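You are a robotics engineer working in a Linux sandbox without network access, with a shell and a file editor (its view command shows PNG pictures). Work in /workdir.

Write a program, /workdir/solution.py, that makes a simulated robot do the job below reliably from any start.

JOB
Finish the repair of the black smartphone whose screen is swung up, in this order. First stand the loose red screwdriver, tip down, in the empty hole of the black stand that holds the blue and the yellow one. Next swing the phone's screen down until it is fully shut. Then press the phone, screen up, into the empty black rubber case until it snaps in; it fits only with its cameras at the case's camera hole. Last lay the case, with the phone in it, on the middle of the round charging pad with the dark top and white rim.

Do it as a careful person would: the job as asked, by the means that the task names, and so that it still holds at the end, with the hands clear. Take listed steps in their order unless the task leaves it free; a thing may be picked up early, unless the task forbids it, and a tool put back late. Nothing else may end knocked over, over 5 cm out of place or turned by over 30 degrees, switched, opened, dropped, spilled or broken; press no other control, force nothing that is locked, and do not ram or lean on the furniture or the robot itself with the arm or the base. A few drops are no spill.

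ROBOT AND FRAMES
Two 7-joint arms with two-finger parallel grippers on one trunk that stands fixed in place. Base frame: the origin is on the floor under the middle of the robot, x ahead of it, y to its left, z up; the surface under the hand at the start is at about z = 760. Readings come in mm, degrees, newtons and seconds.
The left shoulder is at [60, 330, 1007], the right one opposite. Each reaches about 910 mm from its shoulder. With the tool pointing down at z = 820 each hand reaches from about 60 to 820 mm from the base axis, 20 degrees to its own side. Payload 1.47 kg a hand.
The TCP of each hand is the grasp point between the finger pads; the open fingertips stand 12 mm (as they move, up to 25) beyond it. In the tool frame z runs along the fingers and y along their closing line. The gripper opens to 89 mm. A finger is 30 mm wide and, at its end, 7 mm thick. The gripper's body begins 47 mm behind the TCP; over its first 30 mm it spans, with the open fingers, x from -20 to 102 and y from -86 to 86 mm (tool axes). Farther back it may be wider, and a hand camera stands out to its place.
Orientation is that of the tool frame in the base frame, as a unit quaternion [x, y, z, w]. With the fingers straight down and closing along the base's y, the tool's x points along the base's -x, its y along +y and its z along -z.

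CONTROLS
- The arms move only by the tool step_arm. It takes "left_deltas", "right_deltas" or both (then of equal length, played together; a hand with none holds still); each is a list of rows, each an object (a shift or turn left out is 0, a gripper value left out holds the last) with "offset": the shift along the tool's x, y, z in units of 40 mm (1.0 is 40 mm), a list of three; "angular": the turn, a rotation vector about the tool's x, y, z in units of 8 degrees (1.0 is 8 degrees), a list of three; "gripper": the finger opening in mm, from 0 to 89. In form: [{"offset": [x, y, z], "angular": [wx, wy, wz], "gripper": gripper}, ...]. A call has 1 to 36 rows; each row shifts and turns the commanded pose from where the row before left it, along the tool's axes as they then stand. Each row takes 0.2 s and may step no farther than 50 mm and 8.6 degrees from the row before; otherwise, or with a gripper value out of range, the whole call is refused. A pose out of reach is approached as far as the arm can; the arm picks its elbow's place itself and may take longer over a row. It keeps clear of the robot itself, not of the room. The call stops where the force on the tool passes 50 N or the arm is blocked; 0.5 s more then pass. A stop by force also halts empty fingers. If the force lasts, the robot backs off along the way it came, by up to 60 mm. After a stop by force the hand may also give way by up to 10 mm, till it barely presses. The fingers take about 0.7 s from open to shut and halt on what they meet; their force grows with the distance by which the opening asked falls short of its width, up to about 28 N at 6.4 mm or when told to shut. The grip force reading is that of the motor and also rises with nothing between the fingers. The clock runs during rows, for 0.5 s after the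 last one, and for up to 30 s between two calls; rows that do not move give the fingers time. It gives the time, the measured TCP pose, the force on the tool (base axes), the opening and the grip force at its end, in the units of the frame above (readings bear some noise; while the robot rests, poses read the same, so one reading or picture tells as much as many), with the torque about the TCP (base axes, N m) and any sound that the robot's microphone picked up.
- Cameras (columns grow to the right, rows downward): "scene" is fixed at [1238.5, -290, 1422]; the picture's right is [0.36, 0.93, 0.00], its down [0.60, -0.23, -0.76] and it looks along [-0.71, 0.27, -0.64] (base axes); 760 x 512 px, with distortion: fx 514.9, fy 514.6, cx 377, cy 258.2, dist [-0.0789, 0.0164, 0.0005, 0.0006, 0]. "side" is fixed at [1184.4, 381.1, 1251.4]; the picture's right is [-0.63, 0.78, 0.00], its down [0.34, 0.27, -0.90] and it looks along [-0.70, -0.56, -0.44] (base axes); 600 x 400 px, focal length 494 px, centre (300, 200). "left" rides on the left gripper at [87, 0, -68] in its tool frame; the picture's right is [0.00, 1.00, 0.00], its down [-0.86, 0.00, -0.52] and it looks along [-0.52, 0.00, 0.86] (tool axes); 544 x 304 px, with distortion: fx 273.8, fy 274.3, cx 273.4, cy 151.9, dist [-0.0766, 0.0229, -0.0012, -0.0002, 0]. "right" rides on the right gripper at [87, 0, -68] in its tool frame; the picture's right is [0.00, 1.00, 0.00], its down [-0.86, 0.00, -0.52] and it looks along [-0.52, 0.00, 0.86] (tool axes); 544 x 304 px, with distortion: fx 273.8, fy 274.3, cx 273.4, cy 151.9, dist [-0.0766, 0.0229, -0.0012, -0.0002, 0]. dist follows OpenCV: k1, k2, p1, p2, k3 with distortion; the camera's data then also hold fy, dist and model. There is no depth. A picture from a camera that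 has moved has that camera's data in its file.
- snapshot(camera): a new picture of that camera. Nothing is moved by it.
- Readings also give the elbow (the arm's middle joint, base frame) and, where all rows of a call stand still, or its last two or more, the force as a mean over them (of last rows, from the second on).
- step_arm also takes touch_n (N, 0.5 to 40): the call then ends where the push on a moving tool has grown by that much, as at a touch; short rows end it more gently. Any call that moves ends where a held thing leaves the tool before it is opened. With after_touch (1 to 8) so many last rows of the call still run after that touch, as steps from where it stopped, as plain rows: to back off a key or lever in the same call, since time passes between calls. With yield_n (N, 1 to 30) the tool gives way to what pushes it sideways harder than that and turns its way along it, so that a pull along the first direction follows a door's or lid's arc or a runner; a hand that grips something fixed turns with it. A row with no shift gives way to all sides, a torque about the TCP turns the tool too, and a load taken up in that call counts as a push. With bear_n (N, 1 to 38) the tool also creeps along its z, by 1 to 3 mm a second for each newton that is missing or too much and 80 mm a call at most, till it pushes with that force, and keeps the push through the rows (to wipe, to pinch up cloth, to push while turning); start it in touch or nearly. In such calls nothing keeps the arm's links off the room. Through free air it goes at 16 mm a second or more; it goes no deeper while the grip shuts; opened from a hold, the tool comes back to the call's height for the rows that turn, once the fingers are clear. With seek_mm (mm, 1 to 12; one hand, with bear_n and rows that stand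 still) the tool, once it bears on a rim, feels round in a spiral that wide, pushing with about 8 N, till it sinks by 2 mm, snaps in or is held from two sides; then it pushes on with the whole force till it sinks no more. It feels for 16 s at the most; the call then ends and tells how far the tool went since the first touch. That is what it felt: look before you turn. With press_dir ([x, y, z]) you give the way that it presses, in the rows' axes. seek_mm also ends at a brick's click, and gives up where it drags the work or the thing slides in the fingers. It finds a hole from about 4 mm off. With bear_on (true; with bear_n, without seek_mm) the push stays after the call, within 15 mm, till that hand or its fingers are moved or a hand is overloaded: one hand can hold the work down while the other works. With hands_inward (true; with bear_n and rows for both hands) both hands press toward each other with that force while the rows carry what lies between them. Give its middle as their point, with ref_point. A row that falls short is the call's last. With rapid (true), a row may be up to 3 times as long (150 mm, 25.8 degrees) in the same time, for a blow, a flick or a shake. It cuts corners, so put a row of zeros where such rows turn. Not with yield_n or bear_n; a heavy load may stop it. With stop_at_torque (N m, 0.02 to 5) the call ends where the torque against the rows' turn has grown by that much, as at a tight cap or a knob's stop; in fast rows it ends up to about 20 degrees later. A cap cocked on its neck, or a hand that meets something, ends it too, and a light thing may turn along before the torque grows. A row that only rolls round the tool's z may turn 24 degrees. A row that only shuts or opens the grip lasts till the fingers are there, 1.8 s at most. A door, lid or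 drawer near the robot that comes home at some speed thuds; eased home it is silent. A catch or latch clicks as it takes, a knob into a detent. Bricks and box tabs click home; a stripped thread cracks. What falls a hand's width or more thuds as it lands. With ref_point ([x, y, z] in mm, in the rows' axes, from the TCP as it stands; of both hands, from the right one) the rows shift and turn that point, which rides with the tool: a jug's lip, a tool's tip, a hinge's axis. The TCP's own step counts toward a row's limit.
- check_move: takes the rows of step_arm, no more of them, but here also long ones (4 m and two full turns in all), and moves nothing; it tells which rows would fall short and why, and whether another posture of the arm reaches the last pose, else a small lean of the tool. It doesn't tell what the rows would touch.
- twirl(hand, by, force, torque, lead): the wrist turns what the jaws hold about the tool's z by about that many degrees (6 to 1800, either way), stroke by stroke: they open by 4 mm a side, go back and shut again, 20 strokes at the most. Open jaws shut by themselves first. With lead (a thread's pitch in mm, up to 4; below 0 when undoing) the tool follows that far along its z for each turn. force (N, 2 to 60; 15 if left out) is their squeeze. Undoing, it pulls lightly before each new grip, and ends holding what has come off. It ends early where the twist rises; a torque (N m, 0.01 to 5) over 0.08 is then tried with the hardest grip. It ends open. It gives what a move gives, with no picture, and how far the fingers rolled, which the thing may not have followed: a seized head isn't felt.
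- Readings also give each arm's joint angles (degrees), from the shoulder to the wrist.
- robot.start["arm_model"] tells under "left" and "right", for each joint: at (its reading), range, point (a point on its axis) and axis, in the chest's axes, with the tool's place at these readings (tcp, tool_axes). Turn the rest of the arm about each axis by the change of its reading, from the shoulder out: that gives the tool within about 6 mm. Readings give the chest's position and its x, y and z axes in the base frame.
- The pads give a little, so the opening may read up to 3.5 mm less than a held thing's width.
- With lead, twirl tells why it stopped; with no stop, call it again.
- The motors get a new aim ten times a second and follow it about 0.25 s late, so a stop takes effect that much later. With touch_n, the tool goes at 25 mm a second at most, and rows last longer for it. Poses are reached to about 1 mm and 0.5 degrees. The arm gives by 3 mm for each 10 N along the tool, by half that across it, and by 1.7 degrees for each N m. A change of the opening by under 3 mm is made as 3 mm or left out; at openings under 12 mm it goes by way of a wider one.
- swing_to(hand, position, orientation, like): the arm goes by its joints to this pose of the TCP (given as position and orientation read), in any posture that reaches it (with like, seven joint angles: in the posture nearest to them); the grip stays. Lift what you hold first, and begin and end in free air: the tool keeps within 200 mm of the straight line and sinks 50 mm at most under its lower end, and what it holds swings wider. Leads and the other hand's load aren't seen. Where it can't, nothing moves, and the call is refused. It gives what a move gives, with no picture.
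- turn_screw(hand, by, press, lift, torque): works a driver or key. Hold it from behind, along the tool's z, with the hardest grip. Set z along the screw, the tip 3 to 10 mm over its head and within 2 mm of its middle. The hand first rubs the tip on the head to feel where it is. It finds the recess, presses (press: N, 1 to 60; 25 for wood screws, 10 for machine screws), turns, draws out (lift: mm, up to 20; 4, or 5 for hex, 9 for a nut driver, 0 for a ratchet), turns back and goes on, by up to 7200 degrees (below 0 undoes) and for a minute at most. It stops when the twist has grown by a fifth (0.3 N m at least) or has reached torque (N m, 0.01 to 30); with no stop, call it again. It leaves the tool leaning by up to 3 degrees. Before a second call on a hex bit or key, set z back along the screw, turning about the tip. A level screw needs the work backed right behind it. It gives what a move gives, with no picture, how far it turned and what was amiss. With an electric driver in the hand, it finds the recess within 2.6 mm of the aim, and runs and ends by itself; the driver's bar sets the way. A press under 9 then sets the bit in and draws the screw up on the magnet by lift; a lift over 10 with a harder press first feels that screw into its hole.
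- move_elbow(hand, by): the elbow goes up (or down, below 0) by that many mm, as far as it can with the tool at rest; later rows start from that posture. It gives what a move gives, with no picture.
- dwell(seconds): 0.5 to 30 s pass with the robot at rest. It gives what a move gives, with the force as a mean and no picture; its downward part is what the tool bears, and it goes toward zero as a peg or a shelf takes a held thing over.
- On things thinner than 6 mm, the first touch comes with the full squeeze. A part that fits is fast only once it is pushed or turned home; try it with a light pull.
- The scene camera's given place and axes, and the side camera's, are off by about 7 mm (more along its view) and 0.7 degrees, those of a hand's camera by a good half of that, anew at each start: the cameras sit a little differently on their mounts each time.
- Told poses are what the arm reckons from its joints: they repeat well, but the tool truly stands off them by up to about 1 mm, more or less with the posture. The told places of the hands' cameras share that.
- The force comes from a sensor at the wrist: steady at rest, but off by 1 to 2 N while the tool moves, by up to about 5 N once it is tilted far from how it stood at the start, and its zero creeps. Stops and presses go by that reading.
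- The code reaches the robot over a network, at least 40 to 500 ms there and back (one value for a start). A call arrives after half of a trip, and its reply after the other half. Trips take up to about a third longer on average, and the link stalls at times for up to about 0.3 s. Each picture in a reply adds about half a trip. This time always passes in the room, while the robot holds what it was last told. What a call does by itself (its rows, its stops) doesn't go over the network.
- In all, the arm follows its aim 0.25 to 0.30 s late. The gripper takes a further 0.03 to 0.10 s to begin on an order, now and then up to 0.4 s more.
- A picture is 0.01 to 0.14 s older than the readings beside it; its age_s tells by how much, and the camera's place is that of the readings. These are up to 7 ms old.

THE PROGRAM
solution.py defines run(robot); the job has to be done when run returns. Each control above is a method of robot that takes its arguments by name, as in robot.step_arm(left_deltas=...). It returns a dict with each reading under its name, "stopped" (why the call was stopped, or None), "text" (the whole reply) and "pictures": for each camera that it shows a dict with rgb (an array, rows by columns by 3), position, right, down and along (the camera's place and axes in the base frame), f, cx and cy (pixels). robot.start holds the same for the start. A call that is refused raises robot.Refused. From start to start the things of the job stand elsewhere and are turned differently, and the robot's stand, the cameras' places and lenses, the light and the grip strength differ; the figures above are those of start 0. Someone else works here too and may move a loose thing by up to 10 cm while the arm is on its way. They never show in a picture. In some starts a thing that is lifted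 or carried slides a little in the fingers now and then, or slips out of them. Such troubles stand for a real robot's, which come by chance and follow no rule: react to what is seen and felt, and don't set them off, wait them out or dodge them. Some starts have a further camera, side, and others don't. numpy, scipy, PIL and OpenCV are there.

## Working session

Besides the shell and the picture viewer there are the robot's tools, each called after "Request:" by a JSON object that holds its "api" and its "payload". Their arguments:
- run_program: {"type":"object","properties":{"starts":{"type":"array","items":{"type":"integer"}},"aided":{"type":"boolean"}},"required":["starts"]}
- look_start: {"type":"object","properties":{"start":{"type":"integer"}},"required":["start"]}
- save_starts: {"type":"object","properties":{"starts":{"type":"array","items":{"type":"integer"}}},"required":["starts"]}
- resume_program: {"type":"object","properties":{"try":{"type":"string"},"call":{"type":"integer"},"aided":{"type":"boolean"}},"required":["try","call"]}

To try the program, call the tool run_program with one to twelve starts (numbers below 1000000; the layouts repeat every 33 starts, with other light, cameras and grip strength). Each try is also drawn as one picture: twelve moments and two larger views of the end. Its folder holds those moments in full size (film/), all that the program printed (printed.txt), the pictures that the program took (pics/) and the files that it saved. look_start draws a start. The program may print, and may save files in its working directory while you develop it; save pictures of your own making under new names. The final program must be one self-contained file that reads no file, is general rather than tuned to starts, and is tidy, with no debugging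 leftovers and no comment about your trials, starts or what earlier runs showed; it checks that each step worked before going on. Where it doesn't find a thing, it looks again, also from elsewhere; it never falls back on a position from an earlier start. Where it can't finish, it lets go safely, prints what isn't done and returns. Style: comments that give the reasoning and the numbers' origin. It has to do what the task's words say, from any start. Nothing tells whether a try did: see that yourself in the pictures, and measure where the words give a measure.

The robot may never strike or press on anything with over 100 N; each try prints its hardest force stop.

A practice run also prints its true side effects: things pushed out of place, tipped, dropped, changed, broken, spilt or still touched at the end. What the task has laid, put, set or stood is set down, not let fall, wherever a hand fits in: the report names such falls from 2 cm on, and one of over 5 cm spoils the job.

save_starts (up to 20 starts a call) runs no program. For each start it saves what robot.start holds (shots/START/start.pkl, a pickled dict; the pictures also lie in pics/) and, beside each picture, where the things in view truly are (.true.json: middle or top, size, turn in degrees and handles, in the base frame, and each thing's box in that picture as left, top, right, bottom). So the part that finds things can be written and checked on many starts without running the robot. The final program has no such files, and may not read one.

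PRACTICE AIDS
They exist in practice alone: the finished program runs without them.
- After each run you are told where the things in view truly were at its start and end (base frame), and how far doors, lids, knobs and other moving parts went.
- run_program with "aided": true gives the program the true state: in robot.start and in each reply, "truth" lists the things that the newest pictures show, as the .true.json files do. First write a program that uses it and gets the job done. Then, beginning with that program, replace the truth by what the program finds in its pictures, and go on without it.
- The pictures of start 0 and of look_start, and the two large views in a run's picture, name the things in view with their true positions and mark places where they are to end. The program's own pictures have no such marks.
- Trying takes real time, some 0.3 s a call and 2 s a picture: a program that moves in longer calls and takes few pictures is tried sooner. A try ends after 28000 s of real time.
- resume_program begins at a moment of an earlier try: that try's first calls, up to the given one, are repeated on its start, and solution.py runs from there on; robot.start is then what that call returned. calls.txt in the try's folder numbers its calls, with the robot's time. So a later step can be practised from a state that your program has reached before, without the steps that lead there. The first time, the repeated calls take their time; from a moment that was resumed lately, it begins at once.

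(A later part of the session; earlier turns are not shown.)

```bash
cd /workdir && cat src/v0.py src/v1.py src/v2.py
```

```text
class View:
    def __init__(self, picture, hand):
        self.rgb = np.asarray(picture["rgb"], np.float32)
        self.focal = np.array([picture["f"], picture.get("fy", picture["f"])])
        self.centre = np.array([picture["cx"], picture["cy"]])
        self.dist = picture.get("dist", [0] * 5)
        self.hand, self.tool_pose = hand, hand.pose
        self.clear = np.ones(self.rgb.shape[:2], np.uint8)
        for side in (-1, 1):
            self.hide(hand.pose.point([(x, side * (hand.opening / 2 + y), fingertip(hand.opening) + z) for x in (-17, 17)
                                       for y, z in ((-2, 2), (9, 2), (-2, -45), (13, -18), (26, -45))]))
    def hide(self, corners):
        cv2.fillConvexPoly(self.clear, cv2.convexHull(self.pixels(corners)[0].round().astype(np.int32)), 0)
    def without(self, corners):
        view = copy.copy(self)
        if corners is not None:
            view.clear = self.clear.copy()
            view.hide(corners)
        return view
    @property
    def place(self):
        return self.tool_pose.point(self.hand.camera.p)
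    @property
    def axes(self):
        return self.tool_pose.R @ self.hand.camera.R
    def pixels(self, points):
        local = (np.asarray(points) - self.place) @ self.axes
        depth = np.maximum(local[..., 2], 1.0)
        x, y = np.clip(local[..., 0] / depth, -1.4, 1.4), np.clip(local[..., 1] / depth, -1.4, 1.4)
        k1, k2, p1, p2, k3 = self.dist
        r2 = x * x + y * y
        radial = 1 + r2 * (k1 + r2 * (k2 + r2 * k3))
        bent = np.stack([x * radial + 2 * p1 * x * y + p2 * (r2 + 2 * x * x),
                         y * radial + 2 * p2 * x * y + p1 * (r2 + 2 * y * y)], -1)
        return bent * self.focal + self.centre, depth
    def sample(self, pixels, image=None):
        pixels = np.asarray(pixels, np.float32)
        seen = cv2.remap(self.clear[:-1, :-1], pixels, None, cv2.INTER_NEAREST) > 0
        return cv2.remap(self.rgb if image is None else image, pixels, None, cv2.INTER_LINEAR, borderMode=cv2.BORDER_REPLICATE), seen
    def colours(self, points, image=None):
        return self.sample(self.pixels(points)[0], image)

def grid(centre, half, step, z):
    x, y = (np.arange(-h, h + step / 2, step) + c for c, h in zip(centre, np.broadcast_to(half, 2)))
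    return np.stack(np.meshgrid(x, y, [z], indexing="ij"), -1)[:, :, 0]

Flat = collections.namedtuple("Flat", "tool camera image seen")

class Calibration:
    STEP = 1.3
    PLANE = grid((480, 0), (420, 850), STEP, TABLE + 4)
    SPREAD = np.array([4, 4, 4, 0.4, 0.4, 0.4])

    def __init__(self, told):
        self.told, self.flats, self.matches = told, [], []

    def flatten(self, view):
        colour, seen = view.colours(self.PLANE)
        grey = np.log(colour.sum(2) + 40)
        grey -= cv2.GaussianBlur(grey, None, 5)
        seen &= np.linalg.norm(self.PLANE - view.place, axis=2) < 600
        return Flat(view.tool_pose, Pose(view.place, view.axes), np.clip(128 + 150 * grey, 0, 255).astype(np.uint8),
                    cv2.erode(seen.astype(np.uint8), np.ones((17, 17))))

    def match(self, a, b):
        here = cv2.goodFeaturesToTrack(a.image, 200, 0.05, 8, mask=a.seen & b.seen, blockSize=7)
        if here is None or np.linalg.norm(a.camera.p - b.camera.p) < 40:
            return
        there = cv2.calcOpticalFlowPyrLK(a.image, b.image, here, None, winSize=(15, 15), maxLevel=2)[0]
        back = cv2.calcOpticalFlowPyrLK(b.image, a.image, there, None, winSize=(15, 15), maxLevel=2)[0]
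        good = (np.linalg.norm(back - here, axis=2)[:, 0] < 0.3) & (np.linalg.norm(there - here, axis=2)[:, 0] < 15)
        rays = [flat.camera.local(self.PLANE[0, 0] + self.STEP * np.c_[spots[good, 0, ::-1], np.zeros(good.sum())])
                for flat, spots in ((a, here), (b, there))]
        self.matches.append((a.tool, b.tool, *rays))

    def camera(self, error):
        return self.told * Pose(error[:3], spin(error[3:]))

    def misses(self, error):
        camera, gaps = self.camera(error), [0.5 * error / self.SPREAD]
        for tool_a, tool_b, ray_a, ray_b in self.matches:
            a, b = tool_a * camera, tool_b * camera
            ray_a, ray_b, base = ray_a @ a.R.T, ray_b @ b.R.T, b.p - a.p
            across = np.cross(ray_a, ray_b)
            size = np.linalg.norm(across, axis=1)
            height = a.p[2] + ray_a[:, 2] * (np.cross(base, ray_b) * across).sum(1) / size ** 2 - TABLE
            gaps += [across @ base / size, (height - 7) * 0.07]
        return np.concatenate(gaps)

    def refine(self, views):
        for flat in map(self.flatten, views):
            for earlier in self.flats:
                self.match(earlier, flat)
            self.flats.append(flat)
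        error = np.zeros(6)
        for scale in (2.0, 0.5):
            error = least_squares(self.misses, error, loss="cauchy", f_scale=scale, x_scale=self.SPREAD, ftol=1e-5).x
        return self.camera(error)

def top_view(views, plane):
    colours, weights = [], []
    for view in views:
        colour, seen = view.colours(plane)
        ray = view.place - plane
        reach = np.linalg.norm(ray, axis=2)
        colours.append(colour)
        weights.append(seen * (ray[..., 2] / reach) ** 4 / reach + 1e-12)
    colours, weights = np.array(colours), np.array(weights)
    order = np.argsort(colours.sum(3), axis=0)
    below = np.cumsum(np.take_along_axis(weights, order, 0), axis=0)
    middle = np.take_along_axis(order, (below < below[-1] / 2).sum(0, keepdims=True), 0)
    return np.take_along_axis(colours, middle[..., None], 0)[0], below[-1] > 1e-8

def ramp(value, low, high):
    return np.clip((value - low) / (high - low), 0, 1)
def unblack(c):
    return 2 * c.max(-1) - c.min(-1)
def dark(c):
    return ramp(np.log(unblack(c) + 1), np.log(125), np.log(48))
def light(c):
    return ramp(np.log(c.min(-1) + 1), np.log(45), np.log(190))
def red(c):
    return ramp(redness(c) / (c[..., 0] + c[..., 1] + 20), 0.1, 0.4) * (c[..., 0] > c[..., 2])
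def blue(c):
    return ramp((c[..., 2] - c[..., :2].max(-1)) / (c[..., 2] + c[..., 1] + 20), 0.1, 0.25)
def yellow(c):
    return ramp((c[..., :2].min(-1) - c[..., 2]) / (c[..., 2] + c[..., 1] + 20), 0.38, 0.55)
def green(c):
    return ramp(c[..., 1] - np.maximum(c[..., 0], c[..., 2]), 25, 50)
def brightness(c):
    return c.max(-1)
def redness(c):
    return c[..., 0] - 2 * c[..., 1] + c[..., 2]

class Box:
    def __init__(self, x0, x1, y0, y1, radius=0.0):
        self.middle = np.array([x0 + x1, y0 + y1]) / 2
        self.core = np.abs([x1 - x0, y1 - y0]) / 2 - radius
        self.radius = radius
    def distance(self, points):
        q = np.abs(points[..., :2] - self.middle) - self.core
        return np.linalg.norm(np.maximum(q, 0), axis=-1) + np.minimum(q.max(-1), 0) - self.radius
    def rim(self, low, high, inward=False):
        angles = np.arange(7.5, 360, 15) if self.core.any() else np.arange(2.5, 360, 5)
        normals = [heading(a)[:2] for a in angles]
        spots = [np.sign(n) * self.core + n * self.radius for n in normals]
        for axis, side in itertools.product((0, 1), (-1, 1)):
            n, along = np.eye(2)[axis] * side, np.eye(2)[1 - axis]
            for s in np.linspace(-1, 1, int(self.core[1 - axis] / 1.3)):
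                normals.append(n)
                spots.append(n * (self.core + self.radius) + along * self.core * s)
        return edges(np.array(spots) + self.middle, np.array(normals) * (-1 if inward else 1), low, high)

def edges(spots, normals, low, high):
    return np.c_[spots, np.broadcast_to(low, len(spots)), np.broadcast_to(high, len(spots)), normals]

LYING = np.array([20, 20, 0.02, 0.02, 0.02, 20, 1])
PROPPED = np.array([20, 20, 10, 5, 5, 20, 0.5])
class Model:
    def __init__(self, name, tests, outline, tone, enough, turns=360, tall=None, size=(0, 0, 0)):
        self.name, self.tests, self.outline, self.tone = name, tests, outline, tone
        self.enough, self.turns, self.tall = enough, turns, tall
        self.width, self.thickness = size[1], size[2]
        self.hull = (np.array(list(itertools.product((-1, 1), (-1, 1), (0, 2)))) * size / 2)

INSIDE, AROUND = (-99, -1), (2, 8)
CASE_BOX, CASE_HOLE = Box(-76, 76, -39, 39, 14), Box(42, 67, -33, -7.5, 6)
PHONE_BOX = Box(-73, 73, -36, 36, 11.5)
PLATES = [Box(-66, -51, 4, 29), Box(-38, -25, -29, -13), Box(46, 69, -29, -4)]
HANDLE = Box(-33, 55, -5.5, 5.5, 2)
STAND_BOX = Box(-45, 45, -22, 22, 5)
SOCKETS = (-28.5, 0.0, 28.5)
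PAD_TOP = Box(-39.5, 39.5, -39.5, 39.5, 39.5)

CASE = Model("case", [(dark, 5, CASE_BOX, (-12, -2), AROUND), (dark, 5, CASE_BOX, INSIDE, AROUND), (dark, 2, CASE_HOLE, (1.5, 6), (-99, -3))],
             np.r_[CASE_BOX.rim(1.5, 9), CASE_HOLE.rim(0.5, 1.3, inward=True)], unblack, 0.2)
SHUT_PHONE = Model("shut phone", [(dark, 5, PHONE_BOX, (-12, -3), AROUND), (dark, 5, PHONE_BOX, INSIDE, AROUND)],
                   PHONE_BOX.rim(7, 7), unblack, 0.28, turns=180, size=(146, 72, 8))
CASED_PHONE = Model("phone in its case", CASE.tests[:2], CASE_BOX.rim(1.5, 9), unblack, 0.28, turns=180, size=(152, 78, 10))
OPEN_PHONE = Model("open phone", [(light, 5, plate, INSIDE, (1, 4)) for plate in PLATES]
                   + [(light, 5, PHONE_BOX, (-2, 0.5), AROUND), (dark, 5, PHONE_BOX, (-7, -3), (-1.5, 0.5))],
                   np.concatenate([plate.rim(5, 5, inward=True) for plate in PLATES] + [Box(-71, 71, -34, 34, 10).rim(6, 6)]), brightness, 0.1,
                   tall=(Box(-73, 73, -46, -35), 80))
def driver_outline():
    along = np.arange(-22, 54, 2.5)
    radius = np.interp(along, [-23, 0, 15, 38, 55], [6, 6, 5, 5, 5.8])
    sides = [edges(np.c_[along, side * radius], np.tile([0, side], (len(along), 1)), 6, 6) for side in (-1, 1)]
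    ends = [edges(np.c_[[x] * 5, np.linspace(-1, 1, 5)], np.tile([np.sign(x), 0], (5, 1)), 6 - r, 6 + r) for x, r in ((-33, 2.5), (55, 5))]
    return np.concatenate(sides + ends)
DRIVER = Model("red screwdriver", [(red, 6, HANDLE, INSIDE, AROUND), (red, 6, Box(35, 55, -5, 5), INSIDE, AROUND), (red, 6, Box(-33, -13, -5, 5), INSIDE, AROUND),
                                   (light, 6, Box(-54, -35, -2.5, 2.5), INSIDE, (1, 5))],
               driver_outline(), lambda c: -redness(c), 0.24, size=(110, 12, 12))
STAND = Model("driver stand", [(dark, 4, STAND_BOX, INSIDE, AROUND), (dark, 4, STAND_BOX, (-5, -1), (1, 5))]
              + [(colour, 80, Box(-36, 36, -8, 8, 8), (-99, 0), (30, 40), 0.03) for colour in (blue, yellow)],
              STAND_BOX.rim(0.5, 4), unblack, 0.2, turns=180,
              tall=(Box(-40, 40, -11.5, 11.5), 41))
PAD = Model("charging pad", [(light, 10, PAD_TOP, (1, 6), (-8, -2)), (light, 10, PAD_TOP, (1, 6), (-35, -8)), (light, 10, PAD_TOP, (1, 6), (10, 16))],
            PAD_TOP.rim(10, 10), lambda c: c.min(-1), 0.16, turns=1)
PAD_RIM = Model("charging pad", [], Box(-45, 45, -45, 45, 45).rim(3, 9), lambda c: -c.min(-1), 0, turns=1)

def search(model, views, centre, half, step=2.0, count=3, yaws=None):
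    plane = grid(centre, np.add(half, 90), step, centre[2])
    tops = {z: top_view(views, plane + z * UP) for z in {test[1] for test in model.tests}}
    maps = [np.dstack([shade(tops[z][0]) * tops[z][1], tops[z][1]]).astype(np.float32) for shade, z, *_ in model.tests]
    spots = grid((0, 0), step * (88 // step), step, 0)
    yaws, scores = np.arange(0, model.turns, 4) if yaws is None else yaws, []
    for yaw in yaws:
        product = 1.0
        for shades, test in zip(maps, model.tests):
            box, bands, cap = test[2], test[3:5], (test[5:] or (1,))[0]
            d = box.distance(spots @ turn(UP, yaw))
            masks = (ramp(d - inner, -step / 2, step / 2) - ramp(d - outer, -step / 2, step / 2) for inner, outer in bands)
            more, less = (cv2.filter2D(shades, -1, (mask / mask.sum()).astype(np.float32)) for mask in masks)
            contrast = more[..., 0] / np.maximum(more[..., 1], 1e-3) - less[..., 0] / np.maximum(less[..., 1], 1e-3)
            product = product * np.clip(contrast * ramp(np.minimum(more[..., 1], less[..., 1]), 0, 0.4) / cap, 0.01, 1)
        scores.append(product)
    best, which = np.max(scores, 0) ** (1 / len(maps)), np.argmax(scores, 0)
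    best[(np.abs(plane[..., :2] - centre[:2]) > half).any(-1)] = -1
    found = []
    for _ in range(count):
        at = np.unravel_index(best.argmax(), best.shape)
        found.append((float(best[at]), Pose(plane[at], turn(UP, yaws[which[at]]))))
        best[np.linalg.norm(plane - plane[at], axis=2) < np.min(half) / 4] = -1
    return found

def fit(model, views, pose, slack=LYING, reaches=(5, 3, 1.5, 1.5)):
    moved = np.zeros(7)
    spots, low, high = model.outline[:, :2], model.outline[:, 2], model.outline[:, 3]
    normals = np.c_[model.outline[:, 4:], np.zeros(len(spots))]
    tones = [model.tone(cv2.GaussianBlur(v.rgb, None, 0.7)) for v in views]
    for reach in reaches:
        offsets, rows, gaps, strengths = np.linspace(-reach, reach, 41), [], [], []
        for view, tone in zip(views, tones):
            eye = pose.local(view.place)
            facing = ((eye[:2] - spots) * normals[:, :2]).sum(1) > 0
            points = np.c_[spots, np.where(facing, low, high)]
            ray = points - eye
            pixel = np.linalg.norm(ray, axis=1) / view.focal[0]
            lines = points[:, None] + normals[:, None] * (offsets + moved[6] * pixel[:, None])[..., None]
            values, seen = view.colours(pose.point(lines), tone)
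            slope = ndimage.gaussian_filter1d(values, 2.0, axis=1, order=1, mode="nearest") / (offsets[1] - offsets[0])
            peak = (slope * (1 - 0.5 * (offsets / reach) ** 2)).argmax(1)
            steepest = slope[np.arange(len(peak)), peak]
            weight = np.maximum(slope - 0.5 * steepest[:, None], 1e-9) * (np.abs(np.arange(41) - peak[:, None]) <= 10)
            pull = normals - np.outer((normals * ray).sum(1) / ray[:, 2], UP)
            use = seen.all(1)
            if model.tall:
                box, top = model.tall
                climb = np.linspace(0, 1, 12)[:, None] * (top - points[:, 2]) / ray[:, 2]
                use &= (points[:, 2] > top) | (box.distance(points + climb[..., None] * ray) > 0).all(0)
            rows.append(np.c_[pull, np.radians(np.cross(points, pull)), pixel][use])
            gaps.append((weight @ offsets / weight.sum(1))[use])
            strengths.append((steepest * pixel)[use])
        rows, gaps, sharp = np.concatenate(rows), np.concatenate(gaps), ramp(np.concatenate(strengths), 2, 8)
        change = np.zeros(7)
        for _ in range(6):
            weight = sharp / (1 + ((gaps - rows @ change) / (reach / 4)) ** 2)
            change = np.linalg.solve(rows.T * weight @ rows + np.diag(slack ** -2.0), rows.T * weight @ gaps - moved / slack ** 2)
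        moved += change
        pose = pose * Pose(change[:3], Rotation.from_rotvec(change[3:6], degrees=True).as_matrix())
    DBG.update(swell=moved[6],res=gaps-rows@change,rows=rows,sharp=sharp)
    return pose, float(np.sum(sharp * (np.abs(gaps - rows @ change) < 0.8)) / max(len(gaps), 20))
DBG={}

CORD_RADIUS = 2.5
Way = collections.namedtuple("Way", "cost yaw grip off back aside height")

def trace_cord(views, pad):
    plane = grid(pad, 140, 1.0, pad[2])
    heights = np.arange(-8, 45, 1.0)
    lines = []
    for view in views:
        tone = np.log(unblack(cv2.GaussianBlur(view.rgb, None, 0.7)) + 10)
        sides = cv2.morphologyEx(tone, cv2.MORPH_CLOSE, cv2.getStructuringElement(cv2.MORPH_ELLIPSE, (11, 11)))
        black = np.median(view.colours(grid(pad, 24, 3.0, pad[2]), tone)[0])
        line = ramp(sides - tone, 0.1, 0.3) * ramp(black - tone, -0.15, 0.1)
        lines.append(cv2.GaussianBlur(line.astype(np.float32), None, 1.2))
    agreement = []
    for height in heights:
        line, seen = map(np.array, zip(*(view.colours(plane + height * UP, image) for view, image in zip(views, lines))))
        agreement.append(np.where(seen, line + 0.02, 1).prod(0) ** (1 / np.maximum(seen.sum(0), 1)) * (seen.sum(0) >= min(3, len(views))))
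    agreement = ndimage.gaussian_filter(np.array(agreement), 1.0)
    best, level = agreement.max(0), heights[agreement.argmax(0)]
    crest = (best > 0.45) & (best > 0.93 * cv2.dilate(best, np.ones((3, 3))))
    points = (plane + level[..., None] * UP)[crest & (level > -2)]
    points = points[np.unique(points // 2.5, axis=0, return_index=True)[1]]
    runs = connected_components(cdist(points, points) < 5)[1]
    return points[[np.ptp(points[runs == run], axis=0).max() > 12 for run in runs]].reshape(-1, 3)

def trace_blocks(views, pad):
    plane = grid(pad, 200, 2.0, pad[2] + 18)
    shade, seen = map(np.array, zip(*(view.colours(plane, dark(view.rgb)) for view in views)))
    solid = (np.where(seen, shade, 1).min(0) > 0.4) & (seen.sum(0) >= min(3, len(views))) & (np.linalg.norm(plane - pad, axis=2) > 55)
    solid = ndimage.binary_opening(solid, np.ones((6, 6)))
    return plane[solid & ~ndimage.binary_erosion(solid)][::2] - 13 * UP

def clutter(views, pad):
    plane = grid(pad, 280, 2.0, TABLE)
    rough, count = 0, 0
    for view in views:
        colour, seen = view.colours(plane)
        seen = cv2.erode(seen.astype(np.uint8), np.ones((7, 7)))
        contrast = cv2.morphologyEx(cv2.GaussianBlur(colour, None, 0.8), cv2.MORPH_GRADIENT, np.ones((5, 5))).max(2)
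        rough, count = rough + seen * ramp(contrast, 15, 40), count + seen
    rough = (rough + 0.1) / (count + 0.2) * (np.linalg.norm(plane - pad, axis=2) > 55)
    return plane[::3, ::3][rough[::3, ::3] > 0.4]

def ways_onto_pad(obstacles, untidy):
    places = grid((-81, 0), (81, 39), 3.0, 0)
    height = np.clip(obstacles[:, 2].max(initial=0) + 17, 42, 60)
    ways = []
    for yaw in range(0, 360, 6):
        local, floor = obstacles @ turn(UP, yaw), untidy @ turn(UP, yaw)
        local = local[Box(-190, 76, -90, 90).distance(local) < 10]
        relative = local - places[:, :, None]
        beside, over = CASE_BOX.distance(relative), local[:, 2] - 11
        under = np.where(over > 0, np.hypot(np.maximum(beside, 0), over), np.maximum(beside, 2.5 * over))
        relative[..., 1] = np.abs(relative[..., 1]) - np.maximum(local[:, 2], 0) / 5
        fingers = Box(-15, 15, 30, 48).distance(relative)
        coming_down, sliding, gripping = (np.maximum(margin + CORD_RADIUS - room.min(2, initial=99), 0)
                                          for margin, room in ((3.5, beside), (1.5, under), (2.5, fingers)))
        for back, aside in itertools.product((0, 30, 60, 84, 108), (0, -15, 15, -30, 30)):
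            swept = Box(-76 - back, 76, min(aside, 0) - 39, max(aside, 0) + 39, 14)
            effort = np.hypot(back, 2 * aside) / 50 + np.sum(swept.distance(floor) < 10) / 80
            share = np.linspace(1, 0, 1 + int(max(back, abs(aside)) / 3))
            for off, grip in itertools.product(range(-9, 10, 3), (-9, -18, -27, -39, -51)):
                i, j = np.round(54 - share * back / 3).astype(int), np.round(13 + (off + share * aside) / 3).astype(int)
                rubs = sliding[i, j] + 2 * gripping[i + grip // 3, j]
                squeeze = 4 * coming_down[i[0], j[0]] + 2 * gripping[i[0] + grip // 3, j[0]] + 0.5 * rubs.sum()
                cost = squeeze + effort + 0.4 * abs(off) + 0.05 * off ** 2 + (grip / 28) ** 2
                ways.append(Way(cost, yaw, grip, off, back, aside, height))
    return [min(way for way in ways if way.yaw // 30 == sector) for sector in range(12)]
```

```bash
cd /workdir && cat src/j0.py src/j1.py
```

```text
def like(model, pose, before):
    """Of a symmetric thing's two poses, the one nearer to how it lay before."""
    flipped = model.turns == 180 and abs(wrap(pose.yaw - before.yaw)) > 90
    return Pose(pose.p, pose.R @ turn(UP, 180 * flipped))

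def recognise(model, views, near):
    starts = search(model, views, near.p, 115, count=2)
    if model is DRIVER:
        starts += [search(model, views, near.at_height(TABLE + lift).p, 115, count=1)[0] for lift in (8, 16)]
    elif model.width:
        starts += search(model, views, near.p + 6 * UP, 45, yaws=near.yaw + np.arange(-28, 29, 4)) + [(0.25, near)]
    results = []
    for score, start in starts:
        start = like(model, start, near)
        pose, support = fit(model, views, start.at_height(TABLE if model is DRIVER else near.p[2]))
        if model.width:
            propped, better = fit(model, views, start.at_least(TABLE + 7), PROPPED, (8, 5, 3, 1.5, 1.5))
            if better > support + 0.04 and TABLE - 5 < propped.p[2] < TABLE + 30:
                pose, support = propped, better
        results.append((score * support ** 2 * (model is not DRIVER or score > 0.45), pose, score, support))
    rating, pose, score, support = max(results, key=lambda entry: entry[0])
    note('recognise', model, pose, len(views), round(score, 2), round(support, 2))
    return pose, rating


class Bench:
    def __init__(self, robot):
        readings, sounds = dict(robot.start), []
        self.hands = [Hand(robot, name, readings, sounds) for name in SIDE]
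        self.surveys = []
        self.poses = {}
        self.close_views = []
        self.rods = None
        self.bare_spot = None
        self.ways = None
        self.untidy = None
        self.way = None
        self.attempt = 0
        self.survey([View(robot.start["pictures"][hand.name], hand) for hand in self.hands])

    def survey(self, views):
        shift_x, shift_y, twist = ((0, 0, 0), (60, -70, 35), (-40, 80, -35))[len(self.surveys) % 3]
        for hand in self.hands:
            if self.surveys:
                self.make_room(hand)
            side = SIDE[hand.name]
            for x, y, z, yaw, pitch in ((310, 330, 0, -130, -10), (420, 220, 25, -90, 0), (490, 200, 25, -15, 25), (400, 200, 25, 20, 10), (440, 200, -40, 90, 0)):
                if hand.travel(Pose([x + shift_x, (y + shift_y) * side, HIGH + z], tool((yaw + twist) * side, pitch))):
                    views.append(hand.look())
            hand.calibrate(views)
            hand.park()
        self.surveys.append(views)
        return views

    def make_room(self, hand):
        for other in self.hands:
            if other is not hand:
                other.park()

    def hands_near(self, point):
        return sorted(self.hands, key=lambda hand: apart(point, hand.shoulder))

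    def look_closely(self, point, twist=0):
        for hand in self.hands_near(point):
            self.make_room(hand)
            outward, views = bearing(point - hand.shoulder) + twist, []
            first = 1 if wrap(hand.pose.yaw - outward) > 0 else -1
            for yaw, pitch in ((60, 20), (-60, 20), (0, 10), (130, 0), (-130, 0)):
                view = hand.look_at(point, outward + first * yaw, pitch) if len(views) < 2 else None
                views += [view] if view else []
            if len(views) == 2:
                hand.calibrate(views)
                return views
        return []

    def inspect(self, model, guess, hidden=None, twist=0):
        before = self.poses.get(model)
        for _ in range(2):
            self.close_views = self.look_closely(guess.p, twist)
            if not self.close_views:
                return None
            pose, rating = recognise(model, [view.without(hidden) for view in self.close_views], guess)
            expected = before and apart(pose.p, before.p) < 25 and abs(wrap(pose.yaw - before.yaw)) < 15
            if rating < model.enough * (0.6 if expected else 1):
                return None
            if apart(pose.p, guess.p) < 40:
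                break
            guess = pose
        self.poses[model] = like(model, pose, before or pose)
        return self.poses[model]

    def guesses(self, model, hidden):
        known = self.poses.get(model)
        yield from [known] * (2 if known else 0)
        centre, half = (known.at_height(TABLE).p, 200) if known else (np.array([540, 0, TABLE]), (300, 700))
        for views in ([] if known else self.surveys) + [None] * min(2, 6 - len(self.surveys)):
            views = [view.without(hidden) for view in views or self.survey([])]
            ranked = []
            for score, pose in search(model, views, centre, half, 2.5, count=8):
                nearest = sorted(views, key=lambda view: (not view.colours([[pose.p]])[1].all(), apart(view.place, pose.p)))
                ranked.append((score * fit(model, nearest[:3], pose)[1] ** 2, pose))
                note('guess', model, pose, round(score, 2), round(ranked[-1][0], 2))
            ranked.sort(key=lambda entry: -entry[0])
            yield from (pose for rank, pose in ranked if rank > max(model.enough / 3, ranked[0][0] / 2) and (not known or apart(pose.p, centre) < 200))

    def find(self, model, hidden=None):
        for guess, twist in zip(self.guesses(model, hidden), itertools.cycle((0, 35, -35))):
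            pose = self.inspect(model, guess, hidden, twist)
            if pose:
                return pose
        raise Trouble(f"the {model.name} is nowhere to be seen")

    def choose(self, options):
        ranked = sorted(((cost + hand.strain(poses), hand, option, poses) for cost, option, poses in options for hand in self.hands),
                        key=lambda entry: entry[0])
        ranked = [entry for entry in ranked if entry[0] < np.inf][:24]
        skip = self.attempt // 2 % max(sum(entry[0] < ranked[0][0] + 8 for entry in ranked), 1)
        for cost, hand, option, poses in ranked[skip:] + ranked[:skip]:
            self.make_room(hand)
            note('choose', None, None, hand.name, cost)
            if hand.travel(*poses):
                return hand, option
        raise Trouble("neither arm reaches")

    def close_in(self, hand, model, hover, hidden=None):
        for _ in range(3):
            before, view = self.poses[model], hand.look().without(hidden)
            pose, support = fit(model, [view], before)
            note('close_in', model, pose, round(support, 2))
            if support < 0.5 or apart(pose.p, before.p) > 6:
                raise Trouble(f"the {model.name} is not where it was")
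            self.poses[model] = pose
            if apart(pose.p, before.p) < 2.5:
                return pose
            hand.go(hover(pose))
        raise Trouble(f"the {model.name} doesn't lie still")



DRIVER_TIP = np.array([-55.0, 0.0, 6.0])
SOCKET_FLOOR = TABLE + 4
LOW = TABLE + 38

def rod_in(socket, colour, views):
    tops = grid(socket, 24, 2.0, TABLE + 110).reshape(-1, 1, 3)
    foot = socket + 33 * UP
    rods = foot + (tops - foot) * np.linspace(0.2, 1, 16)[:, None]
    scores = np.prod([colour(view.colours(rods)[0]).mean(1) for view in views], axis=0) ** (1 / len(views))
    return scores.max(), np.average(tops[:, 0], axis=0, weights=np.maximum(scores - 0.9 * scores.max(), 1e-9))

def check_stand(bench):
    stand = bench.find(STAND)
    sockets = stand.point([[x, 0, 0] for x in SOCKETS])
    rods = {colour: [rod_in(socket, colour, bench.close_views) for socket in sockets] for colour in (red, blue, yellow)}
    empty, b, y = max(itertools.permutations(range(3)), key=lambda order: rods[blue][order[1]][0] + rods[yellow][order[2]][0])
    note('sockets', STAND, stand, [[round(float(r[0]), 2) for r in c] for c in rods.values()])
    bench.rods = np.array([*sockets, rods[red][empty][1], rods[blue][b][1], rods[yellow][y][1]])
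    sides = [stand.yaw + a for a in ((180, 155, 205, 135, 225), (90, -90), (0, -25, 25, -45, 45))[empty]]
    return sockets[empty], sides, rods[red][empty][0] > 0.45

def driver_grip(driver, lean):
    R = tool(driver.yaw + 180, lean)
    p = driver.point(DRIVER_TIP + [80 + 1.3 * (30 - lean), 0, 0]) - R @ [-10, 0, 20]
    lowest = np.radians(lean)
    return Pose(p, R).at_height(driver.point([25, 0, 0])[2] + 24.8 * np.cos(lowest) + 15 * np.sin(lowest) + 0.3)

def driver_upright(grip_pose, socket, side, tip_height):
    axis = grip_pose.R[:, 0]
    R = tool(side, np.degrees(np.arctan2(axis[0], -axis[2])))
    R = Rotation.from_rotvec(np.cross(R @ axis, UP)).as_matrix() @ R
    return Pose(np.r_[socket[:2], tip_height] - R @ grip_pose.point(DRIVER_TIP), R)

def watch_driver(hand):
    before = hand.pose * hand.grip_pose
    pose, support = fit(DRIVER, [hand.look(past_load=False)], before, np.array([8, 3, 2, 0.02, 5, 3, 1]), (12, 8, 5, 3, 1.5, 1.5))
    note('watch', DRIVER, pose, round(support, 2), before.local(pose.point(DRIVER_TIP)) - DRIVER_TIP)
    if support < 0.35:
        raise Trouble("the screwdriver has shifted in the fingers")
    hand.grip_pose = hand.pose.inverse() * pose

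def way_round_screen(phone, start, goal):
    middle, room = np.array([0, -42]), np.array([165, 80])
    ends = [(phone.local(point)[:2] - middle) / room for point in (start, goal)]
    first, last = (np.arctan2(x, -y) for x, y in ends)
    sign = np.copysign(1, last - first)
    joins, leaves = (sign * np.arccos(1 / max(np.hypot(*end), 1)) for end in ends)
    return [phone.point([*middle + room * [np.sin(a), -np.cos(a)], 0]) for a in np.arange(first + joins, last - leaves, sign / 2)]

def low_ways(start, phone, socket):
    spots = [spot for spot in (start.p, *way_round_screen(phone, start.p, socket)) if apart(spot, socket) > 160]
    spots += [socket + 160 * heading(bearing(spot - socket)) for spot in spots[-1:]]
    return [start, *(Pose(spot, start.R).at_height(start.p[2]) for spot in spots[1:])], [start]

def carry_to_socket(hand, phone, socket, sides):
    for low, side, tilt_last in itertools.product(low_ways(hand.pose, phone, socket), sides, (False, True)):
        over = driver_upright(hand.grip_pose, socket, side, TABLE + 110)
        poses = [*low[1:], low[-1].at_least(over.p[2]), *[Pose(over.p + 30 * UP, tool(side))] * tilt_last, over, over + -50 * UP]
        laps = hand.plan([*poses, over + -106 * UP])
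        if laps:
            note('carry', None, None, len(low), side, tilt_last, laps)
            hand.go(*poses, laps=laps, step=30, angle=7)
            return side
    raise Trouble(f"the {hand.name} arm can't carry the screwdriver to the stand")

def fetch_driver(bench, phone, driver):
    driver, spot = level(driver, driver.p[2]), bench.bare_spot
    tall = np.r_[bench.rods, phone.point(grid((0, -45), (70, 0), 10, 84))[:, 0]]
    spots = [driver.p, *way_round_screen(phone, driver.p, spot.p), spot.p]
    options, short = [], wrap(spot.yaw - driver.yaw)
    for flip, swing in itertools.product((0, 180), (short, short - np.copysign(360, short))):
        hold = Pose([12, 0, fingertip(28) + 1], tool(flip))
        route = [Pose(p, turn(UP, driver.yaw + swing * t)).at_height(LOW) for p, t in zip(spots, np.linspace(0, 1, len(spots)))]
        room = min(box.distance((driver * hold).local(tall)).min() for box in HAND_OUTLINE)
        options.append((max(10 - room, 0) / 3 + abs(swing) / 90, (hold, route), [pose * hold for pose in (driver + 70 * UP, driver, *route)]))
    hand, (hold, route) = bench.choose(options)
    hand.set_opening(28)
    hand.touch(driver * hold + -8 * UP, 2.5, step=3)
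    hand.grasp(DRIVER, hand.pose * hold.inverse())
    hand.go(hand.placing(route[0]), step=10)
    hand.go(*map(hand.placing, route[1:]), step=30, angle=7)
    hand.touch(hand.placing(spot + -5 * UP), 2.5, step=3)
    hand.release()
    bench.poses[DRIVER] = spot
    hand.rise(CRUISE)

def feel_into_socket(hand, socket, side):
    def at(height, deeper=0.0, across=0.0):
        return driver_upright(hand.grip_pose, socket + turn(UP, side) @ [deeper, across, 0], side, TABLE + height)

    hand.go(at(50))
    if hand.touch(at(25), step=3):
        raise Trouble("the screwdriver's tip missed the hole")
    for spot in sorted(itertools.product(np.arange(-4.8, 5, 1.6), (0, -1.4, 1.4)), key=lambda spot: np.hypot(spot[0], 2.5 * spot[1])):
        hand.go(at(24.5, *spot))
        met = hand.touch(at(15, *spot), 2.5, step=1)
        note('peck', DRIVER, hand.pose * hand.grip_pose, np.array(spot), met, (hand.pose * hand.grip_pose).point(DRIVER_TIP) - socket, hand.read('force'))
        if not met:
            return hand.touch(at(2, *spot), 2.5, step=1.5)
    raise Trouble("the screwdriver's handle won't enter the hole")

def stand_driver(bench):
    socket, sides, standing = check_stand(bench)
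    if standing:
        return
    phone = bench.poses.get(OPEN_PHONE) or bench.find(OPEN_PHONE)
    driver, spot = bench.find(DRIVER), bench.bare_spot
    if spot and (apart(driver.p, spot.p) > 60 or abs(wrap(driver.yaw - spot.yaw)) > 30):
        fetch_driver(bench, phone, driver)
        driver = bench.find(DRIVER)
    driver = bench.poses[DRIVER] = level(driver)
    options = []
    for lean, side in itertools.product((30, 20), sides):
        grip = driver_grip(driver, lean)
        over, home = (driver_upright(grip.inverse() * driver, socket, side, z) for z in (TABLE + 110, SOCKET_FLOOR))
        for cost, low in zip((0, 6), low_ways(grip + (LOW - TABLE) * UP, phone, socket)):
            poses = [grip + 60 * UP, grip, *low, low[-1].at_height(over.p[2]), over, home, home + -70 * home.R[:, 2]]
            options.append((cost + (30 - lean) / 4 + sides.index(side) / 2, (lean, side), poses))
    hand, (lean, side) = bench.choose(options)
    hand.set_opening(35)
    bench.close_in(hand, DRIVER, lambda pose: driver_grip(pose, lean) + 60 * UP)
    hand.go(driver_grip(bench.poses[DRIVER], lean) + 20 * UP)
    driver = bench.close_in(hand, DRIVER, lambda pose: driver_grip(pose, lean) + 20 * UP)
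    grip = driver_grip(driver, lean)
    hand.touch(grip + -1 * UP)
    hand.grasp(DRIVER, driver + (hand.pose.p[2] - grip.p[2]) * UP)
    bench.bare_spot = spot or driver + -25 * driver.R[:, 0]
    hand.go(hand.placing((hand.pose * hand.grip_pose).at_height(LOW)), step=10)

    side = carry_to_socket(hand, phone, socket, sorted(sides, key=lambda other: other != side))
    watch_driver(hand)
    feel_into_socket(hand, socket, side)
    driver = hand.pose * hand.grip_pose
    neck = red(hand.look(past_load=False).colours(driver.point(grid((-27, 0), (3, 2), 1.0, 6)))[0]).mean()
    note('inserted', DRIVER, driver, driver.point(DRIVER_TIP) - socket, neck)
    if neck > 0.3:
        raise Trouble("the screwdriver didn't go into the hole")
    hand.release()
    hand.go(hand.pose + -70 * hand.pose.R[:, 2], step=20)
    bench.poses[DRIVER] = Pose(socket, np.eye(3))
    if not check_stand(bench)[2]:
        raise Trouble("the screwdriver isn't in the stand")


def screen_arc(phone, flip):
    R = tool(phone.yaw + flip)
    spots = [(0, -45 + 58 * np.cos(a), 8 + 58 * np.sin(a)) for a in np.radians(np.arange(125, 14, -10))]
    spots = [(0, 0, 105), (*spots[0][:2], 105), *spots, (0, 29, 18)]
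    return [Pose(phone.point(spot) + fingertip(0) * UP, R) for spot in spots]

def shut_screen(bench):
    lowered = bench.poses.get(SHUT_PHONE)
    phone = lowered and not bench.inspect(OPEN_PHONE, lowered) and bench.inspect(SHUT_PHONE, lowered)
    is_up = not phone
    phone = phone or bench.find(OPEN_PHONE)
    hand, flip = bench.choose([(0, flip, screen_arc(phone, flip)[::7]) for flip in (0, 180)])
    hand.set_opening(0)
    if is_up:
        phone = bench.close_in(hand, OPEN_PHONE, lambda pose: screen_arc(pose, flip)[0])
        hand.sounds.clear()
        hand.go(*screen_arc(phone, flip)[1:3], step=20)
        hand.go(*screen_arc(phone, flip)[3:], step=7)
        bench.poses[SHUT_PHONE] = phone
    latch = screen_arc(phone, flip)[-1]
    hand.go(latch, step=20)
    hand.touch(latch + -14 * UP)
    note('screen touch', None, None, hand.pose.p[2] - fingertip(0) - TABLE, hand.sounds)
    lies_flat = not is_up and hand.pose.p[2] < latch.p[2] - 8
    latched = hand.press_until("click") or lies_flat
    if not latched:
        raise Trouble("the screen didn't click shut")
```

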